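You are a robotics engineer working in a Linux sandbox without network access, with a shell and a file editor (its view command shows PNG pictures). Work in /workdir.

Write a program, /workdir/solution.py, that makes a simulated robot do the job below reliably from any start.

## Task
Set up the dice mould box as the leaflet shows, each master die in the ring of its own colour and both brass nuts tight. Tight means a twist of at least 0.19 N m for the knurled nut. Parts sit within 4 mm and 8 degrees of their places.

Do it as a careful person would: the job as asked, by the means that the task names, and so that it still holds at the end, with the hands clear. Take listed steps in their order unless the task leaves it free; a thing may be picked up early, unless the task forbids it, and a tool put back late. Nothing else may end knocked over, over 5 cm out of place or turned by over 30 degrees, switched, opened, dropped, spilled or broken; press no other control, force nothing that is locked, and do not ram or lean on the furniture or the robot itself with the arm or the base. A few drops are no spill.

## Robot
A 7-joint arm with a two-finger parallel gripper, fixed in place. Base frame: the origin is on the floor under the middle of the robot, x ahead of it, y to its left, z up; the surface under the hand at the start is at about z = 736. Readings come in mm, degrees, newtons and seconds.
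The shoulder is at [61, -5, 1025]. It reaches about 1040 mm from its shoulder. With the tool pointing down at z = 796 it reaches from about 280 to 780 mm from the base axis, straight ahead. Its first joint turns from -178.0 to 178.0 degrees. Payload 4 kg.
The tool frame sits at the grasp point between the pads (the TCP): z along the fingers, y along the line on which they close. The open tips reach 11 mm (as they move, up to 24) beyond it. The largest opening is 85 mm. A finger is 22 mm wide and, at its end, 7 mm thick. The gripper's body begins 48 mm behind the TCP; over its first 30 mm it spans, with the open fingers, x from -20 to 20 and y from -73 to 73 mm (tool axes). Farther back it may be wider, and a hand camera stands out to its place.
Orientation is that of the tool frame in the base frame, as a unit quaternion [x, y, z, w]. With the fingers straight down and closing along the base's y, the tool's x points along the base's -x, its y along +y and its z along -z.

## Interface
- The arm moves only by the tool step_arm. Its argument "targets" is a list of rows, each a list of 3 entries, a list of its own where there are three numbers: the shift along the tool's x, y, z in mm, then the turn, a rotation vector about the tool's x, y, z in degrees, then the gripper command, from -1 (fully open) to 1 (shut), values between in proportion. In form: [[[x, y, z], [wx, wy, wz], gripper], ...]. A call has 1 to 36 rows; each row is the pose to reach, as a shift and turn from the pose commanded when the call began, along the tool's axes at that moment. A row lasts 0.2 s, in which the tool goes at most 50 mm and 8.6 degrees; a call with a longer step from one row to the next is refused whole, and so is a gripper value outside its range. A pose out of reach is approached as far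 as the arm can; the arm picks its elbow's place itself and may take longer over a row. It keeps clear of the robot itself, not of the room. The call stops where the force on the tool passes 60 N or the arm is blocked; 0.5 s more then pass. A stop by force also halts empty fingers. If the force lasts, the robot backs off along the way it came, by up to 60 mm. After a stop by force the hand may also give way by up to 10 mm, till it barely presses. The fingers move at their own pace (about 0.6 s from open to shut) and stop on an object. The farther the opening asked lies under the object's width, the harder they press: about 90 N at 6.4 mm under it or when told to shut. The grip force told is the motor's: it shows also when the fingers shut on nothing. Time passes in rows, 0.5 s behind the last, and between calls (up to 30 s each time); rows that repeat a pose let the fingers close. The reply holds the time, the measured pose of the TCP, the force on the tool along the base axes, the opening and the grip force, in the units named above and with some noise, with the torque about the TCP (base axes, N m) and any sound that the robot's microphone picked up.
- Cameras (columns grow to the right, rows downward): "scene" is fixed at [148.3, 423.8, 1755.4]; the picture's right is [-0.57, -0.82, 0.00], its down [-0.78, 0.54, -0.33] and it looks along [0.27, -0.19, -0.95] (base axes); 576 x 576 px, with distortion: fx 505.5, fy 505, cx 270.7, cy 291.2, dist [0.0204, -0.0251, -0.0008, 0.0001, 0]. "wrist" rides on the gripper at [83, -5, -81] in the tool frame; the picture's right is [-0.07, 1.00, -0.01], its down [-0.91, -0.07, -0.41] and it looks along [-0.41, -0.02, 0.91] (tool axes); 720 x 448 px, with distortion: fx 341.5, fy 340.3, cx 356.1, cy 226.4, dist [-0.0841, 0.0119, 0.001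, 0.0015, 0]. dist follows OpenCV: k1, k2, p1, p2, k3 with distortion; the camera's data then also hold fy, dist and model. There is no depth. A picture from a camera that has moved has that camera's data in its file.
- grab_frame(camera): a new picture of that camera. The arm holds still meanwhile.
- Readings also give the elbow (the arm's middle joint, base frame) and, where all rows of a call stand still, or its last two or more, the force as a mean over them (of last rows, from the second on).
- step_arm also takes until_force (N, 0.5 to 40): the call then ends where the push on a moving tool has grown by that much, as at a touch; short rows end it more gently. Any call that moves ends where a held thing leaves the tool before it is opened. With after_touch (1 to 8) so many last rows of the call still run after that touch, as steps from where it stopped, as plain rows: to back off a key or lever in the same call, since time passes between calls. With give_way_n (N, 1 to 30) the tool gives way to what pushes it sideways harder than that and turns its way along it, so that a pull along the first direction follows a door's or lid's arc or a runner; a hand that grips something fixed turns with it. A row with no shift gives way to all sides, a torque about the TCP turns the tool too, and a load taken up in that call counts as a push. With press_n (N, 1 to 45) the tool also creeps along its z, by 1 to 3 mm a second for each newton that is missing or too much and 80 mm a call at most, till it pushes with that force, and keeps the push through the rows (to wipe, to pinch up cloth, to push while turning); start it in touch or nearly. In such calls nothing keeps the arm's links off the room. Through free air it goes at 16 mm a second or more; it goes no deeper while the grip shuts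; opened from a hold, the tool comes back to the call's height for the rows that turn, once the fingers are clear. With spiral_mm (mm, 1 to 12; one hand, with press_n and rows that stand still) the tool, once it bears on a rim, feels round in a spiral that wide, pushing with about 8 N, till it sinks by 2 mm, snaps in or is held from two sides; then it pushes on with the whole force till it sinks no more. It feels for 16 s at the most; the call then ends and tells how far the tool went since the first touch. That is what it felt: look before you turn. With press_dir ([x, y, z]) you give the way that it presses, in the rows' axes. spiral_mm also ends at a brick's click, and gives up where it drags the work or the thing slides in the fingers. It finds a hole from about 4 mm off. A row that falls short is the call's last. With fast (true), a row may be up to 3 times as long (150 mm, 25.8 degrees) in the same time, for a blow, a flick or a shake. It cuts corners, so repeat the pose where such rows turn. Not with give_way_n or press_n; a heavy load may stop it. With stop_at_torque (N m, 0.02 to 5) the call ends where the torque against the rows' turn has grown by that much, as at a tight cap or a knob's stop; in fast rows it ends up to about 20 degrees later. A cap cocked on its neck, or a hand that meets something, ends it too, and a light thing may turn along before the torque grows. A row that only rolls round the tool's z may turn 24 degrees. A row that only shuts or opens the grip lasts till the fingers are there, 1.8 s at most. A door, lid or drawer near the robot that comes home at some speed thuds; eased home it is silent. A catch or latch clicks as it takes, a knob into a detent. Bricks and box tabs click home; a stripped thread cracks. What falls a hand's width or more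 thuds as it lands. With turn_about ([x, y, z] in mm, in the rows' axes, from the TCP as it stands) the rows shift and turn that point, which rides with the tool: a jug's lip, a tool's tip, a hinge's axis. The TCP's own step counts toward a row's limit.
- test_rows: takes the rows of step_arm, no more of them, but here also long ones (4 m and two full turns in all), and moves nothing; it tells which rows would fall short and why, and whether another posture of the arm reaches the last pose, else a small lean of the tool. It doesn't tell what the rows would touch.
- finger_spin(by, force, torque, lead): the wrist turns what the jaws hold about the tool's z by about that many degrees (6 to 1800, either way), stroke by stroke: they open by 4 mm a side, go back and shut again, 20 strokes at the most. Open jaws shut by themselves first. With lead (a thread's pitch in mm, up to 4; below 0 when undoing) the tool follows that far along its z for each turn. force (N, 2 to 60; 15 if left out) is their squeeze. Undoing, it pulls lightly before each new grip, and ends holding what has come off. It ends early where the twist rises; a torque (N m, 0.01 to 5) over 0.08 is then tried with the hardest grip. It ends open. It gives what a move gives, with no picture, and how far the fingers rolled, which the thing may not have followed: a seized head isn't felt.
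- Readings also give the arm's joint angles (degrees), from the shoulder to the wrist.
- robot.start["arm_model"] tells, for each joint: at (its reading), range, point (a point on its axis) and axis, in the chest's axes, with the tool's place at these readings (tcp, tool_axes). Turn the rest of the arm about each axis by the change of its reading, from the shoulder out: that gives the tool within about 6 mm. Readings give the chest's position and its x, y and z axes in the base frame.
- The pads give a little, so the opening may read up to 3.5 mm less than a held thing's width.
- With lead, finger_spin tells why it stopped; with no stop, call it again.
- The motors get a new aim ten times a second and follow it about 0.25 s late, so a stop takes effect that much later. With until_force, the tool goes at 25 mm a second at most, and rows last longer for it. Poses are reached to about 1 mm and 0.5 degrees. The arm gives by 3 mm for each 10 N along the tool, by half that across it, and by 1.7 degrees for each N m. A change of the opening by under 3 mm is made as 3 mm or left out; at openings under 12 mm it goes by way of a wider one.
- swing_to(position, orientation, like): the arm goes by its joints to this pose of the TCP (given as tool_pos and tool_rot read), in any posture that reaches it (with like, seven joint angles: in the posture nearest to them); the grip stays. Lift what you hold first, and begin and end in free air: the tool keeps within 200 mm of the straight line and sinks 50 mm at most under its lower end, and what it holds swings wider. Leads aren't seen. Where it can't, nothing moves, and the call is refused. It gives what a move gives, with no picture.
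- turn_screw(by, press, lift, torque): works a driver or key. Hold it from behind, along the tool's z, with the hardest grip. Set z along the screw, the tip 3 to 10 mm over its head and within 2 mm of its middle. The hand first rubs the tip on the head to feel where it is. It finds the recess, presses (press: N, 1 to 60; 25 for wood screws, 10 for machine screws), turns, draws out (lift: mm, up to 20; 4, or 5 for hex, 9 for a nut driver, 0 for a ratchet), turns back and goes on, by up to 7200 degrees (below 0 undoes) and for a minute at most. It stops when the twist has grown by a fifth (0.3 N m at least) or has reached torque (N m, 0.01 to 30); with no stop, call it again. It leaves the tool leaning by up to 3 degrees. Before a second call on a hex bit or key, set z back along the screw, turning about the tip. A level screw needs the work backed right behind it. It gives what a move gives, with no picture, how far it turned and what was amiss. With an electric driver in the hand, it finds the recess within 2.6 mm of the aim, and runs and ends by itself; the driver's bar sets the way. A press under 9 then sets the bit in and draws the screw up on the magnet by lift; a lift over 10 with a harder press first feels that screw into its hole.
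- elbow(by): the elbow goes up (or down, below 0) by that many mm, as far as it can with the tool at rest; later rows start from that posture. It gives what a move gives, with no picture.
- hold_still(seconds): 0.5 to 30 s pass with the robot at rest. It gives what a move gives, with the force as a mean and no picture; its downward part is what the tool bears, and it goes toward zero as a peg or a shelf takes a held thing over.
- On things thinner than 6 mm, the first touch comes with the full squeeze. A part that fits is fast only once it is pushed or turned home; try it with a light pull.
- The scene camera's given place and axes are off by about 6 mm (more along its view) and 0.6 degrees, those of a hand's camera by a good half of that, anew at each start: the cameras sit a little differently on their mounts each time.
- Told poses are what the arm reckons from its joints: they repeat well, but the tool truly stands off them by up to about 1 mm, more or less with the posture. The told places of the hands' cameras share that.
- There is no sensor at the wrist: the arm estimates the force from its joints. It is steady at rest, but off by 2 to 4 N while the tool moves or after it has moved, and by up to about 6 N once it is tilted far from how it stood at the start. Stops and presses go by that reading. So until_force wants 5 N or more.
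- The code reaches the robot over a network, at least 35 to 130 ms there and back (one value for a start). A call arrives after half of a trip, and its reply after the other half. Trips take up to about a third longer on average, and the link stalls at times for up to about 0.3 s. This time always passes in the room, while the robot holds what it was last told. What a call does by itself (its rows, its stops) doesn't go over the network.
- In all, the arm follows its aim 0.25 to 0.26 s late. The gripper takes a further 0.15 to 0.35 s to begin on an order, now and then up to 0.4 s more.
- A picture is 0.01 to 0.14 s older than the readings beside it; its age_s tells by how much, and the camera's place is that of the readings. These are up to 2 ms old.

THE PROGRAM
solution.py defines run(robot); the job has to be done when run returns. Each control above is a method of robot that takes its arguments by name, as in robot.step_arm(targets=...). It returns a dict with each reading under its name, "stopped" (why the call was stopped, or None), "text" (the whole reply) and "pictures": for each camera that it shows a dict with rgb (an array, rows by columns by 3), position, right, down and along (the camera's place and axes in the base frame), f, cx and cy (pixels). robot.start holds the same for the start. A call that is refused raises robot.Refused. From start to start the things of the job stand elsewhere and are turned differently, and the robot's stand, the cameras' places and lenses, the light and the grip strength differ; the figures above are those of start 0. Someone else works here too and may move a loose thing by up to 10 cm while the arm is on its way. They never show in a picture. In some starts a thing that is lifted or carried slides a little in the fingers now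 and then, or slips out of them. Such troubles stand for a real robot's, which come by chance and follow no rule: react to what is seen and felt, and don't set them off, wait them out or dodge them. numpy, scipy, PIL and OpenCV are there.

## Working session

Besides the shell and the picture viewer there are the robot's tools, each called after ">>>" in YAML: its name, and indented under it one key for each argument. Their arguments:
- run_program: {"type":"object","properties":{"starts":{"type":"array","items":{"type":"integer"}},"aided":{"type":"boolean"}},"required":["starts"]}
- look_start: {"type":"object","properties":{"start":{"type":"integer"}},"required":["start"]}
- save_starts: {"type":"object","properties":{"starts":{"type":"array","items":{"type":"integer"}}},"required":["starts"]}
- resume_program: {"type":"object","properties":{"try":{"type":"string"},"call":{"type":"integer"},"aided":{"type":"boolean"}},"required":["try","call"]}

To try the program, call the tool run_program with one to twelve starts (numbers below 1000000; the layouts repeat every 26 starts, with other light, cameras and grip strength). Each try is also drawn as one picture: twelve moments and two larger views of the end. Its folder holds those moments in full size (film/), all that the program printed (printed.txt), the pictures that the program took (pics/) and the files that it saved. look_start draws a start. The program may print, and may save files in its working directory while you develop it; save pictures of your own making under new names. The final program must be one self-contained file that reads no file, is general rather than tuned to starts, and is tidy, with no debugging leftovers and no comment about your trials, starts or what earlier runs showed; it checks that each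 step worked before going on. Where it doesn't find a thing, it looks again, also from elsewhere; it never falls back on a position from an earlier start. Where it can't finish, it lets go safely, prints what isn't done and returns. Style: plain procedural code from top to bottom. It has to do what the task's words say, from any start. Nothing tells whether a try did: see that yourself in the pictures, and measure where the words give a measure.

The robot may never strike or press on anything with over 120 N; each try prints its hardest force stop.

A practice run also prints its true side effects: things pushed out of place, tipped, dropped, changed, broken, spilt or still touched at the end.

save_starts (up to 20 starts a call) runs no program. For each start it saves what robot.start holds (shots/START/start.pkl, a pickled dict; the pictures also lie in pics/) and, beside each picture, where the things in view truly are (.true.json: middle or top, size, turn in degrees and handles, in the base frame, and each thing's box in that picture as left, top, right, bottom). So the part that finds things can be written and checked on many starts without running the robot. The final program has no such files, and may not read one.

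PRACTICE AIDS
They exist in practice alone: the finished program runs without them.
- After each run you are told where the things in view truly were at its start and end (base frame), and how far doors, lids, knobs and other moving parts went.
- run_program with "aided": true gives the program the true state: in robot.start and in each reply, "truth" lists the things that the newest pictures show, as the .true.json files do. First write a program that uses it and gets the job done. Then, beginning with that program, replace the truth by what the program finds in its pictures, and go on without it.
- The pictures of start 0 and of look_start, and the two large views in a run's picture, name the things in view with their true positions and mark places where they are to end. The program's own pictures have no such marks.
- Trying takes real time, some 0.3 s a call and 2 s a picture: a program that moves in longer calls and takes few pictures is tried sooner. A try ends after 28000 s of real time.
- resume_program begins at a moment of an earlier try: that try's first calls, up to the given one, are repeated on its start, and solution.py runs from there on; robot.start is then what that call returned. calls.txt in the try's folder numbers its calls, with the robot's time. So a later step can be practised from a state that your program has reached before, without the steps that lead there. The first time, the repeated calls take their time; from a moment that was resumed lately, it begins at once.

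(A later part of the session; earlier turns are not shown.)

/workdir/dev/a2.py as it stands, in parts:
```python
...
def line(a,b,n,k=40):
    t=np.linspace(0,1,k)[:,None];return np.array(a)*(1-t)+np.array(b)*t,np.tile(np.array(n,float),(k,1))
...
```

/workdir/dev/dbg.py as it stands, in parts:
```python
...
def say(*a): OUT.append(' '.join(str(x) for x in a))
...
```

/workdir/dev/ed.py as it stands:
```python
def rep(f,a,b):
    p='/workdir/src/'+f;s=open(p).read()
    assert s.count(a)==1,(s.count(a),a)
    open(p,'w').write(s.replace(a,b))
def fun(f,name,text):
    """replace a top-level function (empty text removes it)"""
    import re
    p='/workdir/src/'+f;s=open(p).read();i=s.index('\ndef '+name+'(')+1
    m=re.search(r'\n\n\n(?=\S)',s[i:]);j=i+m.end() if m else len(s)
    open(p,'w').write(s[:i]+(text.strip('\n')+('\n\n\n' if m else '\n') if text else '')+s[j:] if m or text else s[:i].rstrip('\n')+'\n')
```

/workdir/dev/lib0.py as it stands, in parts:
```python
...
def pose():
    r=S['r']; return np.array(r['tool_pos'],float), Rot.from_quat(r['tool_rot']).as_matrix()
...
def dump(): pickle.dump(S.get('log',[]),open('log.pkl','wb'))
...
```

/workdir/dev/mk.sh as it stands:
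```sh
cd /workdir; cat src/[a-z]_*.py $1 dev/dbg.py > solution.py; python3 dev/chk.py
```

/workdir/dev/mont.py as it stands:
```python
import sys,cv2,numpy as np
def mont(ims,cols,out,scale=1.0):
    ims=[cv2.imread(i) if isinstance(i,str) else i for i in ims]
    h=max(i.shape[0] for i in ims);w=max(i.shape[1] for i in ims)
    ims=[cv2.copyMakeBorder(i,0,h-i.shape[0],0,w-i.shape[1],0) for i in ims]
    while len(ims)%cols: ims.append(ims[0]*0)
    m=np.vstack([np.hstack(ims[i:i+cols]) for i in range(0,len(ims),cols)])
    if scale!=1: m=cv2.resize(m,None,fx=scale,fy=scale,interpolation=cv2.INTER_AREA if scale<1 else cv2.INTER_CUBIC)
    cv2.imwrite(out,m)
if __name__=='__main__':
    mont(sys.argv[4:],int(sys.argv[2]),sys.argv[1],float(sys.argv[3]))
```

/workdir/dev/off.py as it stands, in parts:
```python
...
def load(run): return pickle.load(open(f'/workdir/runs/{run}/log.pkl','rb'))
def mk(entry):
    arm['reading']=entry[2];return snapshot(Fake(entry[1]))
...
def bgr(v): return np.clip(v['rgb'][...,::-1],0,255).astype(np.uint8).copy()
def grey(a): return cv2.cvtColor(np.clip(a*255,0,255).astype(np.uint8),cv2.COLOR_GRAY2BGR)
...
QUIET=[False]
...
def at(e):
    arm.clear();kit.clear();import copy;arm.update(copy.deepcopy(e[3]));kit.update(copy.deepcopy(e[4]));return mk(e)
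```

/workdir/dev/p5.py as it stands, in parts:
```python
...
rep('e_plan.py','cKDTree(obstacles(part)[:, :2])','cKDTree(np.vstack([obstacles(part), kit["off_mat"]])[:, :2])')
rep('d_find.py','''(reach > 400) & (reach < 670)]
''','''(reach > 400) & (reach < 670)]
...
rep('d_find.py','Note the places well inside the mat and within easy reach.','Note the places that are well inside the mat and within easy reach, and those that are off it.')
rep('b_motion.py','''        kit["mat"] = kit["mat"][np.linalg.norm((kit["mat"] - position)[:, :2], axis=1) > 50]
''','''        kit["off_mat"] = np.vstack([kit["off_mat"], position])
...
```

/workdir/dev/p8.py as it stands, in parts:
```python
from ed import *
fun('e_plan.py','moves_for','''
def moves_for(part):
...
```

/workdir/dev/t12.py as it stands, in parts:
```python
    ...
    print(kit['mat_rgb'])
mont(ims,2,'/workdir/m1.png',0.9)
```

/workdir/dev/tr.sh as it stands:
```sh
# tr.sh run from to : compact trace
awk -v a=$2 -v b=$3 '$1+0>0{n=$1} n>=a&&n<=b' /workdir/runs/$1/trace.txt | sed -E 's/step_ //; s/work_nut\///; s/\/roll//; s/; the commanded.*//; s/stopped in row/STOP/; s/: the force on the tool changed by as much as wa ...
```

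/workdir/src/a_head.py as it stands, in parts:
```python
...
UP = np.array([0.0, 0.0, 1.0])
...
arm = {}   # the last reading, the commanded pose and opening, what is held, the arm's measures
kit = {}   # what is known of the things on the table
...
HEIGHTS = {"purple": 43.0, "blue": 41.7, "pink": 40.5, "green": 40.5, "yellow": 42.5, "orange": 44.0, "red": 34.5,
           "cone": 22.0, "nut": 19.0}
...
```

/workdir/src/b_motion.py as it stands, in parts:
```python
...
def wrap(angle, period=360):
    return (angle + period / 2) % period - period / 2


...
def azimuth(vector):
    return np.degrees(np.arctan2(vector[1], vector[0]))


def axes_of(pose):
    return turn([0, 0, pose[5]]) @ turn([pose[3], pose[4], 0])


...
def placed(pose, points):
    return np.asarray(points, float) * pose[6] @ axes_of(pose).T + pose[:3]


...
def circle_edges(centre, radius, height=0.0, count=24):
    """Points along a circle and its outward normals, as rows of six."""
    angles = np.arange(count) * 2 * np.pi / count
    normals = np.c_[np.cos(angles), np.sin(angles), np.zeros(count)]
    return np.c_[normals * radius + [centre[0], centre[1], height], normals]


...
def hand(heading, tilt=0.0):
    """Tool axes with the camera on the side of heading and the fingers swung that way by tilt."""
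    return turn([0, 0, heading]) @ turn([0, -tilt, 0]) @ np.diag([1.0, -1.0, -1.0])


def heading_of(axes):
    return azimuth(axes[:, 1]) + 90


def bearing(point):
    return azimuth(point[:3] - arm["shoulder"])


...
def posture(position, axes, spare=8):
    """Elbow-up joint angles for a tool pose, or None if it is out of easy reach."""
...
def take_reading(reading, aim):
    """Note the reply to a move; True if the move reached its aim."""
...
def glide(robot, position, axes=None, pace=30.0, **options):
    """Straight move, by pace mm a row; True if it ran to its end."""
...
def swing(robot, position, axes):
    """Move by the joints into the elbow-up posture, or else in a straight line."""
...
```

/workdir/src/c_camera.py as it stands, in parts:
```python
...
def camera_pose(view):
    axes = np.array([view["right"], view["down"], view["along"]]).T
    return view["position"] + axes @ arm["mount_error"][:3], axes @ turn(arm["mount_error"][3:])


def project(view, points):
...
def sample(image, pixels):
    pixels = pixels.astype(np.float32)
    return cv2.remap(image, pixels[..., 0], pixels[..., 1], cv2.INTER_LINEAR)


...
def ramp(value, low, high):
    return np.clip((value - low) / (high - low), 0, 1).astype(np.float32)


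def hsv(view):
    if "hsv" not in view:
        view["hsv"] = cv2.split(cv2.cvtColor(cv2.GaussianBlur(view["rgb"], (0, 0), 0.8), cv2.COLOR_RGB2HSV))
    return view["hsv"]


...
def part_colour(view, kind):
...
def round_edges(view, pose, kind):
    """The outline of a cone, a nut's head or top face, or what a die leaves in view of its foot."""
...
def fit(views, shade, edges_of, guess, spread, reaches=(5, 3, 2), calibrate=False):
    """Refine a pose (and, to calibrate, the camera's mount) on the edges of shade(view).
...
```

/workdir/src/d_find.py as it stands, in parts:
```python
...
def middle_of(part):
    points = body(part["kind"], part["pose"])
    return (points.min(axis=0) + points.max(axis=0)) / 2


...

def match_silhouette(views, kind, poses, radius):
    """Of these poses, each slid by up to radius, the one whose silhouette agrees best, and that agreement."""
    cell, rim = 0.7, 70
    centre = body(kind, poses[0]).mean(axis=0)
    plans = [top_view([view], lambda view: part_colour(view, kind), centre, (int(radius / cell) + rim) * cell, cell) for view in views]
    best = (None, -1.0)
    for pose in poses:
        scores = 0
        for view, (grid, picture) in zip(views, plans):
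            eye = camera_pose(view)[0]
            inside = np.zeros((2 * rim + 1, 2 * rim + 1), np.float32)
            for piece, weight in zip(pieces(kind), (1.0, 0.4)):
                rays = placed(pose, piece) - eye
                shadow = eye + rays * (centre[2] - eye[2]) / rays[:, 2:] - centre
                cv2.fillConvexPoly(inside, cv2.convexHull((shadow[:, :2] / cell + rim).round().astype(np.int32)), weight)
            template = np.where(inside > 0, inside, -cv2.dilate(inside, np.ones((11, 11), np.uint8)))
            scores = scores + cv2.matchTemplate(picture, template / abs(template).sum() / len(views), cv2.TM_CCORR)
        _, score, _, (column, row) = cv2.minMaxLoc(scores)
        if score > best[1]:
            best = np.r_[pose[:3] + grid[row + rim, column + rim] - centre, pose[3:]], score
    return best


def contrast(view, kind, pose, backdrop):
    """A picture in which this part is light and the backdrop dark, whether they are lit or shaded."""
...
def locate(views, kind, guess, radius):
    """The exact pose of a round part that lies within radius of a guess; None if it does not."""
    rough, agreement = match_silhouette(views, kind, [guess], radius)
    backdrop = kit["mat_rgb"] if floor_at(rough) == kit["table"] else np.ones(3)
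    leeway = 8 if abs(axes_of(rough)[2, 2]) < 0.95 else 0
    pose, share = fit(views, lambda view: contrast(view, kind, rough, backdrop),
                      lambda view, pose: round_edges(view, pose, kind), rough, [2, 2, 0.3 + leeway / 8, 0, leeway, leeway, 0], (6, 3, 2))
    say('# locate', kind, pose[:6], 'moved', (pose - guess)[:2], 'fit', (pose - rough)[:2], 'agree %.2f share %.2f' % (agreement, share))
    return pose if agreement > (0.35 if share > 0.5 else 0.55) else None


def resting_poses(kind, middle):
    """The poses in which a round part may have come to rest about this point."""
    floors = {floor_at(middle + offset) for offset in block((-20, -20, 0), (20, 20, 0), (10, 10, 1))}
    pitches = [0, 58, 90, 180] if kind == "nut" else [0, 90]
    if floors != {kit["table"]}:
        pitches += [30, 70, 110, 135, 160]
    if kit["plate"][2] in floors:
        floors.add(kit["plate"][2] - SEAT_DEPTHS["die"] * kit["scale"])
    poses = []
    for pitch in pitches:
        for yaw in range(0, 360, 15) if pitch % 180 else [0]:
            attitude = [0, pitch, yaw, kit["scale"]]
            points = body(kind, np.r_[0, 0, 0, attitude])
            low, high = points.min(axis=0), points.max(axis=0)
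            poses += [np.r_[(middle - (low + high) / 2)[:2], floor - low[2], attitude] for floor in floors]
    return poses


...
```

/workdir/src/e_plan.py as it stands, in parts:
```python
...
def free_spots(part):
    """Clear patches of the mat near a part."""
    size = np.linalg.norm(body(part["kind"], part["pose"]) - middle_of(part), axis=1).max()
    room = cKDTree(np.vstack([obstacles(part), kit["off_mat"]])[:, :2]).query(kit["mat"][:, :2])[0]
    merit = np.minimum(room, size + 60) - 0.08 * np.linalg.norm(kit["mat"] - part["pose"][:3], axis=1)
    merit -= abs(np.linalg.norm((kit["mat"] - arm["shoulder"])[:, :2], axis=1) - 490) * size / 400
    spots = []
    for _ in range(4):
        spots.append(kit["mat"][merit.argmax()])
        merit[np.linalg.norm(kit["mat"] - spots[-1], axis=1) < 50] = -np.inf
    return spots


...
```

```bash
cd /workdir; python3 dev/sum.py 027 v; grep -E "^## |^# (plan|flat|examine|locate nut|hold)" runs/027_start104/trace.txt | cut -c1-170
```

```text
== 027_start104
  279 a nut step_ rearrange/set_down t 1443.4  w 18.0 0.0 heard: thud stopped in row 1: the held thing left the tool
  364 a nut swing rearrange/set_down t 1634.1  w 19.2 0.1 heard: thud stopped: the held thing left the tool
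  391 a nut step_ rearrange/set_down t 1687.7  w 18.3 0.0 stopped in row 4: the held thing left the tool
  507 SETBACK fitting a nut the arm did not get there
  664 twists OK [0.16, 0.13, 0.16, 0.18, 0.21, 0.16, 0.28, 0.3, 0.19, 0.31, 0.35]
  665 NOTE turned 2303.1 61.4
  712 twists OK [0.25, 0.11, 0.0, 0.27, 0.22, 0.14, 0.28, 0.25, 0.35, 0.23, 0.36, 0.19, 0.23, 0.4, 0.34, 0.42, 0.55, 0.44]
  713 NOTE turned 2162.4 62.0
  734 twists OK [0.27, 0.31, 0.22, 0.32, 0.42, 0.44, 0.51]
  735 NOTE turned 2324.8 62.0
  stands min 0.86 pecks 1 1 1 1 1 1 1 proud -0.1 -0.1 0.0 0.0
##  fitting a long wall 813.9
# flat long wall [650.9  -93.41 753.26  93.76  -0.08  96.39] agree 0.81 share 0.96
# plan long wall inf 
# plan long wall 20.9 63.8 0.1 [406.3 349.  736.1] -44.8 [-83.66   0.     3.76]
# flat long wall [405.78 348.46 738.47  90.63   0.36 134.51] agree 0.91 share 1.00
# plan long wall inf 
# plan long wall 7.9 63.8 70.0 [416.3 399.  736.1] -16.8 [134.74 -20.    -0.  ]
# flat long wall [415.16 398.72 823.87  -0.    89.84  73.75] agree 0.66 share 0.90
# plan long wall 8.4 15.7 60.0 [406.3 409.  736.1] -15.3 [-106.25  -30.     -0.  ]
# flat long wall [405.73 408.41 761.22   0.     0.02 164.84] agree 0.71 share 1.00
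# plan long wall 2.5 15.7 -0.0 [481.2 183.8 746.5] 8.2 [-15.16   0.    -0.  ]
##  fitting a long wall 1085.2
# plan long wall 2.5 15.7 0.0 [495.8  85.6 746.4] 8.1 [-83.29   0.     0.  ]
##  fitting a short wall 1124.2
# plan short wall 5.8 15.7 0.0 [573.  147.1 746.5] 98.0 [-83.29   0.     0.  ]
##  fitting a short wall 1169.4
# plan short wall 5.7 15.7 0.0 [404.3 122.9 746.4] 98.2 [-83.29   0.     0.  ]
##  fitting a frame 1219.0
# plan frame 2.8 22.3 0.0 [489.1 135.2 799.2] 8.2 [89.67  0.    0.  ]
# hold [ 0.2  -0.17 -0.28 -0.43  0.   -0.06  0.  ] 0.6693548387096774
##  fitting a nut 1252.6
# examine {'yellow': 0.59, 'nut': 0.86}
# locate nut [438.27 603.11 740.22   0.    39.58 212.79] moved [-2.23 -1.01] fit [-2.23 -0.31] agree 0.85 share 0.81
# plan nut 3.1 36.0 -34.6 [396.3 519.  736.1] -7.9 [32.79  5.    0.  ]
# locate nut [435.63 601.39 740.48   0.    24.1  214.37] moved [-2.64 -1.72] fit [-0.54 -0.32] agree 0.87 share 0.72
# examine {'yellow': 0.58, 'nut': 0.85}
# locate nut [393.51 525.96 741.08   0.    40.74 215.32] moved [-1.97 -0.55] fit [-1.97 -0.55] agree 0.84 share 0.63
# plan nut 3.1 36.0 -35.7 [386.3 519.  736.1] -7.2 [35.32  5.    0.  ]
# locate nut [390.95 524.58 741.13   0.    24.97 215.76] moved [-2.55 -1.38] fit [-0.45 -0.68] agree 0.85 share 0.72
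# examine {'yellow': 0.59, 'nut': 0.85}
# locate nut [382.94 524.31 740.88   0.    39.46 214.56] moved [-2.05 -0.64] fit [-2.05 -0.64] agree 0.85 share 0.79
# plan nut 4.0 36.0 -39.5 [376.3 519.  736.1] -6.4 [34.56  0.    0.  ]
# locate nut [380.5  522.92 740.91   0.    23.72 215.42] moved [-2.43 -1.39] fit [-0.33 -0.69] agree 0.85 share 0.65
# examine {'yellow': 0.59, 'nut': 0.86}
# locate nut [595.97 394.72 740.69   0.    41.25 197.09] moved [-2.09 -0.45] fit [-2.09 -0.45] agree 0.86 share 0.75
# plan nut 3.0 36.0 -36.3 [556.3 359.  736.1] -29.1 [17.09  5.    0.  ]
# locate nut [593.01 393.51 740.82   0.    24.83 197.56] moved [-2.96 -1.21] fit [-0.86 -0.51] agree 0.85 share 0.64
# examine {'yellow': 0.57, 'nut': 0.86}
# locate nut [555.3  365.93 740.17   0.    40.26 198.84] moved [-1.9 -0.1] fit [-1.9 -0.1] agree 0.86 share 0.77
# plan nut 3.0 36.0 -35.3 [556.3 369.  736.1] -28.4 [18.84  5.    0.  ]
# locate nut [551.79 365.04 740.44   0.    24.02 198.08] moved [-3.51 -0.89] fit [-0.71 -0.19] agree 0.85 share 0.69
# examine {'yellow': 0.56, 'nut': 0.86}
# locate nut [555.29 375.61 740.31   0.    40.99 199.41] moved [-1.98 -0.08] fit [-1.98 -0.08] agree 0.85 share 0.74
# plan nut 3.0 36.0 -36.0 [556.3 369.  736.1] -28.4 [19.41  5.    0.  ]
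# locate nut [552.07 374.28 740.6    0.    24.35 198.3 ] moved [-3.21 -1.33] fit [-1.11 -0.63] agree 0.86 share 0.69
# examine {'yellow': 0.67, 'nut': 0.84}
# locate nut [317.69 593.38 749.09   0.    97.38  87.66] moved [-0.25  0.17] fit [-0.25 -0.53] agree 0.84 share 0.62
# plan nut inf 
# plan nut inf 
# plan nut 2.8 36.0 0.0 [316.3 589.  736.1] -23.5 [87.66  0.    0.  ]
# locate nut [319.06 593.39 748.49   0.    87.41  90.91] moved [1.37 0.01] fit [1.37 2.81] agree 0.62 share 0.66
# examine {'yellow': 0.69, 'nut': 0.83}
# locate nut [317.21 597.91 749.08   0.    98.45  77.63] moved [0.53 0.12] fit [0.53 0.12] agree 0.83 share 0.61
# plan nut inf 
# plan nut inf 
# plan nut 2.7 36.0 0.0 [316.3 589.  736.1] -23.5 [77.63  0.    0.  ]
# locate nut [318.03 597.57 748.4    0.    88.52  81.16] moved [ 0.82 -0.34] fit [1.52 2.46] agree 0.62 share 0.66
# examine {'yellow': 0.6, 'nut': 0.79}
# locate nut [315.06 588.81 748.51   0.    94.07 336.56] moved [ 0.57 -0.64] fit [ 0.57 -1.34] agree 0.79 share 0.59
# plan nut 7.5 36.0 64.1 [316.3 579.  736.1] 1.1 [-23.44 -30.     0.  ]
# locate nut [314.38 589.47 748.47   0.    90.5  336.14] moved [-0.68  0.66] fit [ 0.72 -0.74] agree 0.86 share 0.93
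# examine {'yellow': 0.59, 'nut': 0.86}
# locate nut [316.56 578.9  736.09   0.     0.     0.  ] moved [-0.03 -0.36] fit [-0.03 -0.36] agree 0.86 share 0.38
# plan nut 1.5 36.0 0.0 [594.8 150.3 812.5] 8.2 [66.09  0.    0.  ]
# locate nut [316.38 578.28 736.14   0.     0.     0.  ] moved [-0.18 -0.62] fit [-0.18 -0.62] agree 0.80 share 0.36
##  fitting a nut 1888.1
# examine {'yellow': 0.63, 'nut': 0.81}
# locate nut [424.02 365.76 748.46   0.    89.84 208.83] moved [-0.75 -0.57] fit [-0.75 -0.57] agree 0.82 share 0.61
# plan nut 8.6 36.0 59.8 [466.3 369.  736.1] -22.8 [-151.17  -30.      0.  ]
# locate nut [424.17 365.19 749.23   0.    91.06 206.31] moved [ 0.15 -0.57] fit [-0.55 -1.27] agree 0.87 share 0.84
# examine {'yellow': 0.66, 'nut': 0.84}
# locate nut [375.32 369.82 740.7    0.    50.48   9.79] moved [0.75 0.4 ] fit [0.75 0.4 ] agree 0.85 share 0.69
# plan nut 2.8 36.0 50.5 [376.3 369.  736.1] -15.6 [9.79 0.   0.  ]
# locate nut [375.81 370.46 741.91   0.    50.17  10.31] moved [0.49 0.64] fit [ 0.49 -0.06] agree 0.91 share 0.75
# examine {'yellow': 0.65, 'nut': 0.82}
# locate nut [376.73 369.1  736.41   0.     0.     0.  ] moved [ 0.3  -0.18] fit [ 0.3  -0.18] agree 0.82 share 0.31
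# plan nut 3.4 36.0 0.0 [382.1 119.8 812.4] 143.1 [49.36  0.    0.  ]
# locate nut [375.94 368.92 736.46   0.     0.     0.  ] moved [-0.79 -0.18] fit [-0.09 -0.18] agree 0.84 share 0.36
##  running the first nut down 2116.3
##  running the second nut down 2202.6
##  tightening the first nut 2348.1
##  tightening the second nut 2424.8
##  clearing the hand 2455.5
```

View /workdir/runs/027_start104/film.png

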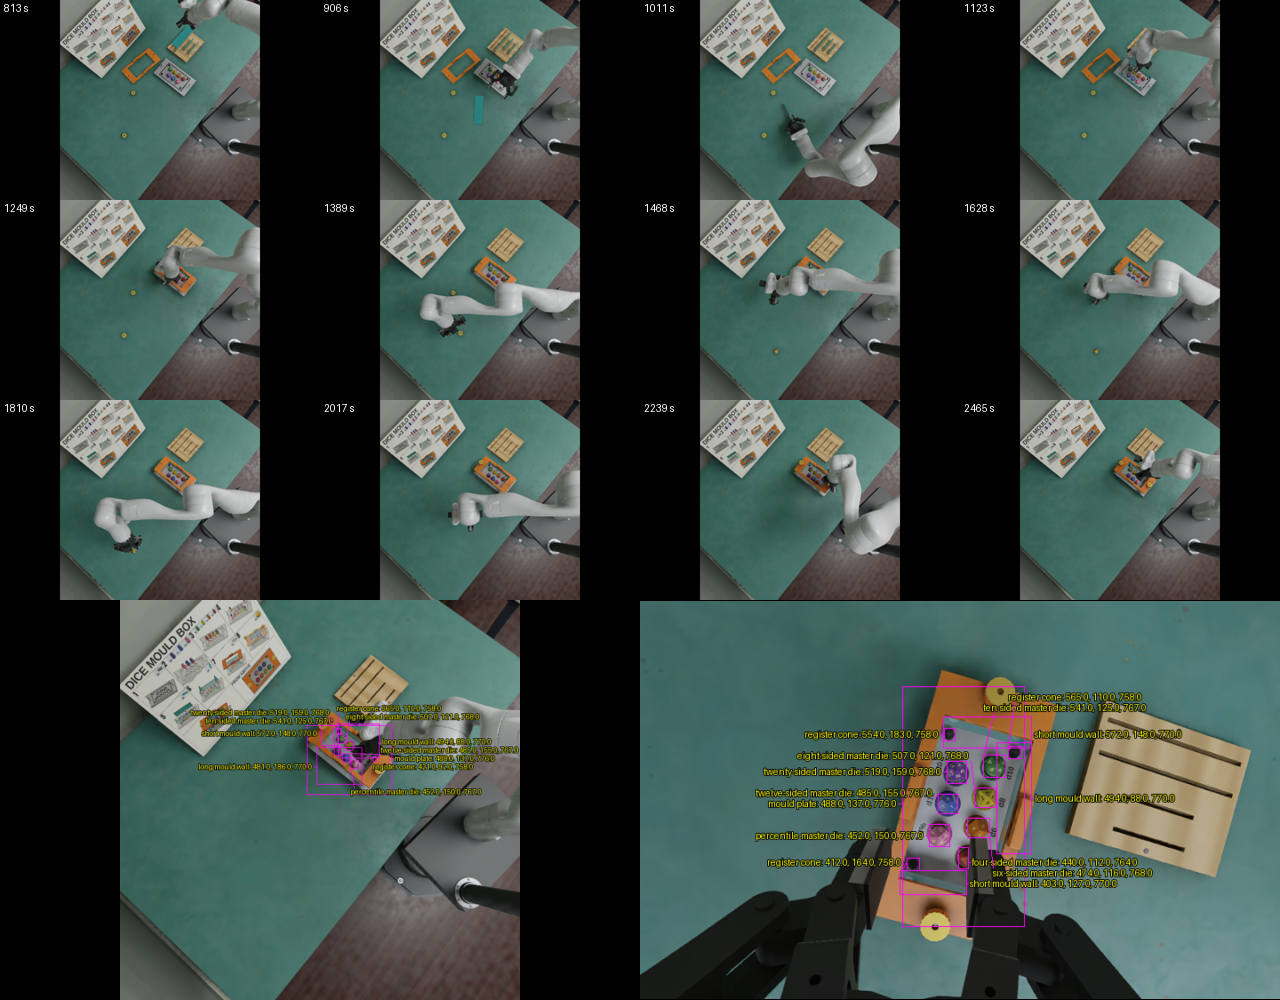

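```bash
cd /workdir/dev && cat > n2.py <<'E'
from off import *
import off
run=sys.argv[1];L=load(run);ims=[]
idx=[i for i,e in enumerate(L) if e[0].endswith('examine')]
print(idx)
for i in map(int,sys.argv[2:]):
    v=at(L[i]);pc=part_colour(v,'nut');m=(pc*v['open']>0.5).astype(np.uint8)
    n,lab,st,c=cv2.connectedComponentsWithStats(m)
    k=min(range(1,n),key=lambda k:np.hypot(*(c[k]-[360,240]))-0.2*st[k,4]**.5*10 if st[k,4]>100 else 1e9)
    x,y=c[k].astype(int);r=int(max(st[k,2:4])*0.9)
    for I in (bgr(v),grey(pc)):
        im=cv2.resize(I[max(y-r,0):y+r,max(x-r,0):x+r],(200,200),interpolation=cv2.INTER_CUBIC);cv2.putText(im,str(i),(4,18),0,.6,(255,0,255),2);ims.append(im)
mont(ims,6,'/workdir/m1.png',1)
E
grep -n -E "PIC|^# examine" ../runs/027_start104/trace.txt | sed -n 28,42p | cut -c1-80
```

```text
223:179 PIC 27 
231:184 PIC 28 take
240:192 PIC 29 line_up
249:198 PIC 30 
256:203 PIC 31 choose/pick_out/examine
260:207 PIC 32 choose/pick_out/examine
264:211 PIC 33 choose/pick_out/examine
265:# examine {'yellow': 0.59, 'nut': 0.86}
272:216 PIC 34 rearrange/take
288:231 PIC 35 choose/pick_out/examine
292:235 PIC 36 choose/pick_out/examine
296:239 PIC 37 choose/pick_out/examine
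297:# examine {'yellow': 0.58, 'nut': 0.85}
304:244 PIC 38 rearrange/take
320:259 PIC 39 choose/pick_out/examine
```

```bash
cd /workdir/dev && python3 n2.py 027_start104 31 32 33 35 36 37 34 38 42
```

```text
[1, 2, 3, 5, 6, 7, 9, 10, 11, 13, 14, 15, 31, 32, 33, 35, 36, 37, 39, 40, 41, 44, 45, 46, 48, 49, 50, 52, 53, 54, 57, 58, 59, 62, 63, 64, 66, 67, 68, 70, 71, 72, 76, 77, 78, 80, 81, 82, 84, 85, 86]
```

View /workdir/m1.png

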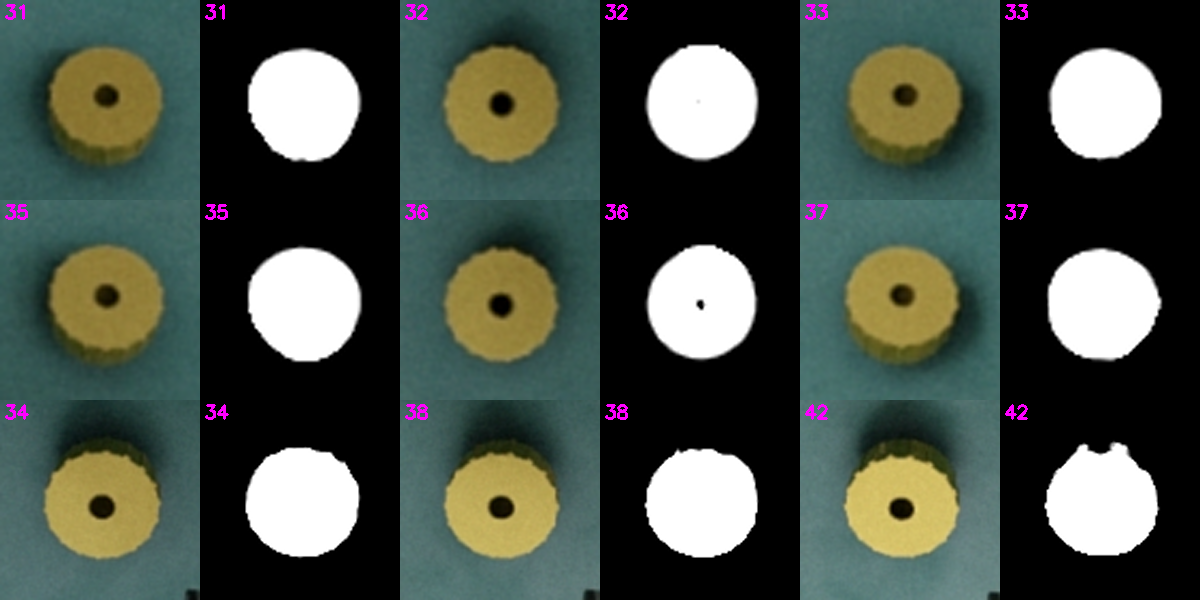

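```bash
cd /workdir/dev && cat t9b.out | cut -c1-200; ls ../runs | tr '\n' ' '; cat > n3.py <<'E'
# collect examine triples of round parts
from off import *
import re,os
out=[]
for d in sorted(glob.glob('/workdir/runs/02[0-9]_*')):
    if not os.path.exists(d+'/log.pkl'): continue
    T=open(d+'/trace.txt').read().split('\n');L=None;pics=[]
    for j,l in enumerate(T):
        if ' PIC ' in l: pics=pics+[int(l.split()[2])] if l.strip().endswith('examine') else []
        if l.startswith('# flat'): pics=[]
        if l.startswith('# examine'):
            if 'nut' in l and T[j+1].startswith('# locate nut'):
                L=L or load(d.split('/')[-1]);p=[float(x) for x in re.findall(r'-?\d+\.?\d*',T[j+1])[:6]]
                out.append((d.split('/')[-1],pics[-3:],[L[i] for i in pics[-3:]],p))
            pics=[]
pickle.dump(out,open('nuts.pkl','wb'));print(len(out))
E
python3 n3.py
```

```text
21 nut [ 599.93 -118.21  744.19    0.     51.     38.59] r559 floor 0 gap 13 16:-5>46 3:0>0
12 nut [583.81  28.93 753.69   0.    90.   305.73] r531 floor 0 gap 32 6:-25>65 2:0>0
17 nut [518.49 -58.53 824.6    0.   180.   249.31] r462 floor 67 gap 21 11:55>-35 2:0>0 6:-25>65 1:0>0
16 nut [357.61 309.45 738.02   0.    51.    13.9 ] r437 floor 0 gap 68 2:0>51 1:0>0
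2 nut [ 305.15 -451.02  817.67    0.    180.    275.72] r513 floor 68 gap 16 10:60>-30 2:0>0 6:-25>65 2:0>0
15 nut [413.22 191.27 759.21   0.    90.    65.23] r410 floor 0 gap 51 7:-10>69 1:0>0
14 nut [478.07 209.85 756.37   0.    90.   339.81] r474 floor 0 gap 24 4:10>10 3:0>0 3:0>0 3:0>0 3:0>0 3:0>0 3:0>0 3:0>0 LOOP
[(('nut', 'LOOP'), 1), (('nut', 2), 24), (('nut', 3), 4), (('nut', 4), 10), (('nut', 5), 1)] 101.10328340530396
003_start3 004_start0 005_start0 006_start0 007_start1 007_start2 008_start0 009_start0 010_start0 011_start0 012_start0 013_start0 014_start0 016_start0 016_start3 016_start6 017_start3 018_start3 019_start3 020_start101 020_start102 020_start103 020_start104 020_start105 020_start106 020_start108 020_start109 022_start101 022_start102 022_start103 022_start104 022_start106 022_start108 022_start109 022_start110 022_start111 022_start112 023_start103 023_start106 023_start108 023_start112 025_start101 025_start103 025_start106 025_start108 025_start109 026_start104 027_start104 80
```

```bash
cd /workdir/dev && cat > n4.py <<'E'
from off import *
N=pickle.load(open('nuts.pkl','rb'));ims=[];QUIET[0]=True
for j,(run,pics,E,p) in enumerate(N):
    at(E[0]);V=[mk(e) for e in E];pose=np.r_[p,kit['scale']];mid=middle_of(dict(kind='nut',pose=pose))
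    for v in V[:2]:
        x,y=project(v,mid).astype(int);r=26
        im=cv2.resize(bgr(v)[max(y-r,0):y+r,max(x-r,0):x+r],(78,78),interpolation=cv2.INTER_CUBIC);ims.append(im)
    cv2.putText(ims[-2],'%d'%j,(0,11),0,.42,(255,255,255),1);cv2.putText(ims[-1],'%d'%p[4],(0,11),0,.42,(255,0,255),1)
mont(ims,16,'/workdir/m1.png',1)
E
python3 n4.py
```

```text
(no output)
```

View /workdir/m1.png

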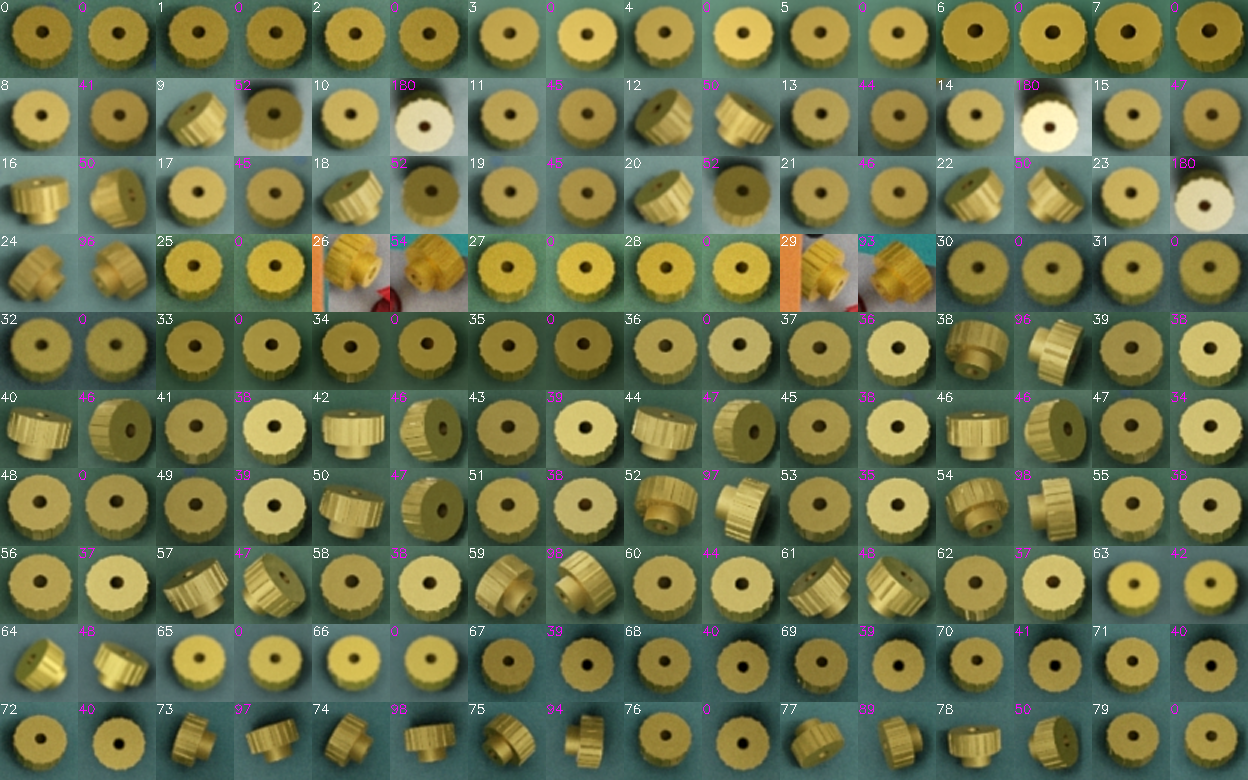

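```bash
cd /workdir/dev && python3 - <<'E'
from ed import *
rep('d_find.py','''def match_silhouette(''','''def bore_seen(view, pose):
    """Whether a nut in this pose shows its dark bore: 1 if so, -1 if not, 0 if it is seen from the side."""
    sight = camera_pose(view)[0] - pose[:3]
    facing = sight @ axes_of(pose)[:, 2] / np.linalg.norm(sight)
    rings = [placed(pose, circle_edges((0, 0), radius, HEIGHTS["nut"] * (facing > 0))[:, :3]) for radius in (1.5, 6)]
    bore, face = sample(hsv(view)[2], project(view, np.array(rings))).mean(axis=1)
    return abs(facing) * (1 - 2 * ramp(bore / (face + 1), 0.6, 0.9))


def match_silhouette(''')
rep('d_find.py','''        if score > best[1]:
            best = np.r_[pose[:3] + grid[row + rim, column + rim] - centre, pose[3:]], score
''','''        pose = np.r_[pose[:3] + grid[row + rim, column + rim] - centre, pose[3:]]
        score += 0.1 * np.mean([bore_seen(view, pose) for view in views]) if kind == "nut" else 0
        if score > best[1]:
            best = pose, score
''')
rep('d_find.py','[0, 58, 90, 180]','[0, 50, 90, 180]')
rep('e_plan.py','np.minimum(room, size + 60)','np.minimum(room, max(size + 60, 130))')
E
cat > n5.py <<'E'
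from off import *
N=pickle.load(open('nuts.pkl','rb'));QUIET[0]=True
tilt={9,12,16,18,20,22,40,42,44,46,50,57,61,64,78};lie={24,26,29,38,52,54,59,73,74,75,77}
for j,(run,pics,E,p) in enumerate(N):
    at(E[0]);V=[mk(e) for e in E];pose=np.r_[p,kit['scale']];mid=middle_of(dict(kind='nut',pose=pose))
    P=resting_poses('nut',mid);sc={a:match_silhouette(V,'nut',[q for q in P if q[4]==a],8)[1] for a in sorted({q[4] for q in P})}
    want=50 if j in tilt else 90 if j in lie else 0
    m=sc[want]-max(v for a,v in sc.items() if a!=want)
    print('%d:%d %.2f%+.2f%s'%(j,want,sc[want],m,' !!!'+str({a:round(v,2) for a,v in sc.items()}) if m<0.02 else ''),end=' | ')
E
time python3 n5.py
```

```text
0:0 1.00+0.18 | 1:0 1.01+0.18 | 2:0 1.00+0.18 | 3:0 0.98+0.12 | 4:0 0.99+0.12 | 5:0 0.99+0.14 | 6:0 1.00+0.18 | 7:0 1.00+0.17 | 8:0 0.93+0.11 | 9:50 0.87+0.14 | 10:0 0.77+0.08 | 11:0 0.90+0.16 | 12:50 0.78+0.06 | 13:0 0.88+0.16 | 14:0 0.84+0.08 | 15:0 0.87+0.15 | 16:50 0.77+0.05 | 17:0 0.87+0.15 | 18:50 0.86+0.13 | 19:0 0.89+0.15 | 20:50 0.85+0.13 | 21:0 0.87+0.13 | 22:50 0.77+0.04 | 23:0 0.67+0.04 | 24:90 0.72+0.10 | 25:0 1.00+0.18 | 26:90 0.52+0.02 !!!{np.float64(0.0): np.float64(0.43), np.float64(50.0): np.float64(0.5), np.float64(90.0): np.float64(0.52), np.float64(180.0): np.float64(0.22)} | 27:0 1.01+0.18 | 28:0 1.01+0.18 | 29:90 0.80+0.10 | 30:0 0.98+0.13 | 31:0 0.98+0.17 | 32:0 0.99+0.15 | 33:0 0.99+0.17 | 34:0 1.01+0.18 | 35:0 1.00+0.17 | 36:0 0.99+0.16 | 37:0 0.99+0.15 | 38:90 0.82+0.18 | 39:0 0.99+0.16 | 40:50 0.88+0.19 | 41:0 0.98+0.16 | 42:50 0.88+0.18 | 43:0 0.98+0.15 | 44:50 0.87+0.18 | 45:0 0.97+0.13 | 46:50 0.89+0.19 | 47:0 0.97+0.15 | 48:0 0.97+0.10 | 49:0 0.98+0.14 | 50:50 0.88+0.18 | 51:0 0.97+0.13 | 52:90 0.81+0.18 | 53:0 0.98+0.15 | 54:90 0.85+0.20 | 55:0 0.98+0.14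 | 56:0 0.98+0.14 | 57:50 0.86+0.13 | 58:0 0.97+0.13 | 59:90 0.85+0.14 | 60:0 0.94+0.16 | 61:50 0.82+0.05 | 62:0 0.98+0.14 | 63:0 0.96+0.17 | 64:50 0.80+0.08 | 65:0 0.98+0.17 | 66:0 0.97+0.17 | 67:0 0.95+0.13 | 68:0 0.94+0.15 | 69:0 0.95+0.15 | 70:0 0.96+0.14 | 71:0 0.96+0.12 | 72:0 0.96+0.13 | 73:90 0.83+0.19 | 74:90 0.83+0.17 | 75:90 0.78+0.19 | 76:0 0.95+0.09 | 77:90 0.80+0.12 | 78:50 0.80+0.08 | 79:0 0.91+0.15 | 
real	0m28.360s
user	0m27.766s
sys	0m0.394s
```

```bash
cd /workdir; sh dev/tr.sh 027_start104 500 514 230; echo; sh dev/tr.sh 027_start104 384 392 200; echo;  sh dev/tr.sh 027_start104 412 424 200; cd dev; (nohup sh -c "python3 t9.py 1 120 0 11 > t9a.out 2>&1" >/dev/null 2>&1 &) ; (nohup sh -c "python3 t9.py 2 60 16 18 > t9b.out 2>&1" >/dev/null 2>&1 &)
```

```text
500 rearrange/take {'uf': 20} p 381.4 341.9 807.0 h -151.2 -29.9 -0.0 F 1.2 -0.5 -1.0 T 0.27 0.05 0.07 w 36.3 0.1
501 PIC 79 rearrange/take
# locate nut [424.17 365.19 749.23   0.    91.06 206.31] moved [ 0.15 -0.57] fit [-0.55 -1.27] agree 0.87 share 0.84
502 rearrange/take  p 386.7 346.9 795.1 h -153.5 -30.0 -0.0 F 1.1 -0.4 0.5 T 0.23 0.16 0.03 w 36.3 0.2
503 rearrange/take {'uf': 9} p 403.4 354.4 764.0 h -153.5 -30.0 -0.0 F 2.0 -0.4 0.0 T 0.2 0.23 0.04 w 36.3 0.0
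504 rearrange/take/set_jaws  p 402.6 355.3 763.9 h -153.5 -30.0 -0.0 F 2.0 -0.8 -0.3 T 0.25 0.2 0.02 w 23.7 44.8
505 rearrange/take/lift  p 402.7 354.4 783.6 h -153.5 -30.0 0.1 F 1.5 -0.9 -1.3 T 0.21 0.1 0.07 w 23.7 44.7
506 rearrange/set_down  p 402.9 354.5 930.7 h -153.5 -30.0 -0.0 F 1.3 -0.9 -1.7 T 0.14 0.04 0.03 w 23.7 44.2
# REFUSED swing [  73.44   45.13    0.     94.89   66.22   71.94 -137.79]
507 rearrange/set_down  p 435.0 367.2 930.9 h -65.9 32.9 -26.1 F -0.4 -1.4 -0.8 T 0.11 -0.06 0.17 w 23.7 44.7 out of reach, approached as far as the arm can: row 13 (row 13: joint 6, 7 at its end (1 is at the shoulder); short by 2
# SETBACK fitting a nut the arm did not get there
508 let_go/lift  p 435.1 367.3 933.1 h -65.9 32.9 -26.2 F -0.9 -1.4 -1.3 T 0.13 -0.12 0.18 w 23.7 44.5 out of reach, approached as far as the arm can: row 1 (row 1: joint 6, 7 at its end (1 is at the shoulder); short by 5.0 mm and
509 swing let_go/set_down  p 383.9 358.7 931.6 h 49.5 32.8 -26.2 F 2.4 1.2 -1.6 T 0.1 0.35 0.18 w 23.7 43.2
510 let_go/set_down {'uf': 20} p 384.5 358.9 785.5 h 49.6 33.0 -26.2 F 3.1 -0.9 0.2 T 0.14 0.24 0.38 w 23.7 43.5
511 let_go/set_down/lower {'uf': 5} p 384.0 358.9 767.6 h 49.6 33.0 -26.2 F 3.4 0.1 0.4 T 0.15 0.38 0.26 w 23.7 43.8 STOP 13
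512 let_go/set_down/release/set_jaws  p 383.9 359.3 768.2 h 49.5 32.9 -26.2 F 2.3 1.1 0.2 T 0.38 0.27 0.2 w 31.5 0.1
513 let_go/set_down/release  p 380.5 322.1 808.1 h 49.6 33.0 -26.2 F 2.5 1.4 -1.2 T 0.21 0.31 0.14 w 31.5 0.0
514 choose/pick_out/examine/set_jaws  p 380.7 322.3 808.2 h 49.6 33.0 -26.2 F 2.7 1.2 -0.8 T 0.22 0.32 0.17 w 85.2 0.0

384 swing rearrange/take  p 318.0 605.4 930.8 h 87.7 0.2 0.1 F 1.6 -0.8 -0.8 T 0.24 0.25 -0.06 w 35.7 0.0
385 rearrange/take {'uf': 20} p 317.8 605.6 816.3 h 87.7 0.2 -0.0 F 1.1 0.1 0.5 T -0.04 0.24 0.02 w 35.7 0.0
386 PIC 60 rearrange/take
# locate nut [319.06 593.39 748.49   0.    87.41  90.91] moved [1.37 0.01] fit [1.37 2.81] agree 0.62 share 0.66
387 rearrange/take  p 318.9 606.0 803.3 h 90.8 0.2 0.0 F 0.6 -0.4 1.7 T -0.02 0.03 -0.1 w 35.7 0.0
388 rearrange/take {'uf': 9} p 318.9 605.7 766.7 h 90.7 0.1 0.1 F -0.2 0.9 0.3 T 0.01 -0.05 -0.09 w 35.7 0.0
389 rearrange/take/set_jaws  p 318.9 605.6 766.9 h 90.7 0.2 0.0 F -0.2 0.9 0.6 T 0.02 -0.04 -0.08 w 23.7 37.7
390 rearrange/take/lift  p 318.9 605.7 787.2 h 90.7 0.2 0.0 F 2.0 0.2 -0.6 T -0.07 0.17 -0.16 w 23.7 36.9
391 rearrange/set_down  p 318.9 605.3 892.7 h 90.7 0.2 0.1 F 1.2 -0.1 -0.3 T 0.04 0.16 0.03 w 18.3 0.0 STOP 4: the held thing left the tool
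# SETBACK fitting a nut it slipped out of the fingers
392 let_go/set_jaws  p 318.9 605.2 892.8 h 90.7 0.2 0.1 F 1.1 -0.2 -0.2 T 0.04 0.16 0.03 w 22.5 0.1

412 rearrange/take {'uf': 20} p 319.8 609.6 816.6 h 77.7 0.2 -0.1 F 0.7 0.2 -1.3 T -0.04 0.09 -0.06 w 36.3 0.1
413 PIC 65 rearrange/take
# locate nut [318.03 597.57 748.4    0.    88.52  81.16] moved [ 0.82 -0.34] fit [1.52 2.46] agree 0.62 share 0.66
414 rearrange/take  p 320.7 609.4 803.5 h 81.2 0.0 0.2 F 0.9 -0.1 1.8 T 0.08 0.12 -0.15 w 36.3 0.0
415 rearrange/take {'uf': 9} p 319.6 609.4 766.2 h 81.2 0.0 0.2 F 0.8 0.1 0.7 T -0.1 0.04 -0.01 w 36.3 0.1
416 rearrange/take/set_jaws  p 319.6 609.6 766.7 h 81.2 0.0 0.2 F 0.8 -0.3 0.6 T -0.07 0.05 0.0 w 23.7 43.0
417 rearrange/take/lift  p 320.2 609.5 787.0 h 81.2 0.1 0.2 F 2.0 -0.6 -0.3 T 0.13 0.23 -0.06 w 23.7 43.2
418 rearrange/set_down  p 319.9 609.9 894.9 h 81.2 -0.2 0.0 F 0.3 0.3 -1.7 T 0.11 0.12 -0.06 w 23.7 42.7
419 swing rearrange/set_down  p 330.0 582.8 894.1 h -23.6 -9.9 0.1 F 0.6 1.8 -0.6 T -0.2 0.23 -0.08 w 23.7 42.5
420 rearrange/set_down {'uf': 20} p 330.4 582.8 787.4 h -23.6 -9.9 0.1 F 0.4 0.4 0.1 T 0.0 0.01 -0.02 w 23.7 42.5
421 rearrange/set_down/lower {'uf': 5} p 330.3 583.5 767.2 h -23.6 -9.9 0.1 F 0.5 0.7 0.9 T -0.11 0.1 -0.01 w 23.7 42.6 STOP 12
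422 rearrange/set_down/release/set_jaws  p 330.1 583.1 767.1 h -23.6 -9.9 0.1 F 1.5 0.9 0.6 T -0.15 0.25 -0.06 w 31.5 0.1
423 rearrange/set_down/release  p 339.4 578.9 821.0 h -23.6 -9.9 0.1 F 1.2 0.2 0.1 T 0.02 0.16 -0.04 w 31.5 0.1
424 choose/pick_out/examine/set_jaws  p 339.3 579.1 821.0 h -23.6 -9.9 0.1 F 0.6 0.9 0.1 T 0.02 0.09 0.0 w 85.2 0.0
```

```bash
cd /workdir/dev && python3 - <<'E'
from ed import *
fun('b_motion.py','swing','''def swing(robot, position, axes, splits=2):
    """Move by the joints into the elbow-up posture; a swing that is refused is made in two halves, or at last in a straight line."""
    joints = posture(position, axes, 2)
    if joints is not None:
        with suppress(robot.Refused):
            return take_reading(robot.swing_to(position=position.tolist(), like=joints.tolist(),
                                               orientation=Rotation.from_matrix(axes).as_quat().tolist()), (position, axes))
    say('# NOTE refused swing', joints)
    if joints is None or not splits:
        return glide(robot, position, axes)
    middle = (arm["aim"][0] + position) / 2
    side, tilt = np.mean([(wrap(heading_of(way) - bearing(place)), azimuth([-way[2, 2], way[2, 0]]))
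                          for place, way in (arm["aim"], (position, axes))], axis=0)
    halfway = hand(bearing(middle) + side, tilt)
    return swing(robot, middle, halfway, splits - 1) and swing(robot, position, axes, splits - 1)
''')
rep('d_find.py','''    pose, share = fit(views, lambda view: contrast(view, kind, rough, backdrop),
                      lambda view, pose: round_edges(view, pose, kind), rough, [2, 2, 0.3 + leeway / 8, 0, leeway, leeway, 0], (6, 3, 2))
''','''    spread = [2, 2, 0.3 + leeway / 8, 0, leeway, leeway, 0] if len(views) > 1 else [2, 2, 0.3, 0, 0, leeway, 0]
    pose, share = fit(views, lambda view: contrast(view, kind, rough, backdrop),
                      lambda view, pose: round_edges(view, pose, kind), rough, spread, (6, 3, 2))
''')
E
cat t9a.out t9b.out | cut -c1-200
cat > harness.py <<'E'
SEED=1;WHEN=(0.5,6);CHANCE={'long wall':.5,'short wall':.5,'frame':.8,'nut':.5,'die':.5,'cone':.5}
ATTEMPTS=10
_persist=persist
FAILED=[]
def persist(robot,name,action,*a):
    if action is fit_part and a[1] in FAILED: return True
    if len(FAILED)>1 or FAILED and action is work_nut: return False
    ok=_persist(robot,name,action,*a)
    if not ok and action is fit_part: FAILED.append(a[1]);say('# NOTE GAVE UP',name);_print('GAVE UP',name);return True
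    return ok
_print=print
def print(*a):
    if ': ' not in str(a[0]): _print(*a)
E
cat inj.py harness.py > _inj.py; cd ..; sh dev/mk.sh dev/_inj.py
```

```text
(no output)
```

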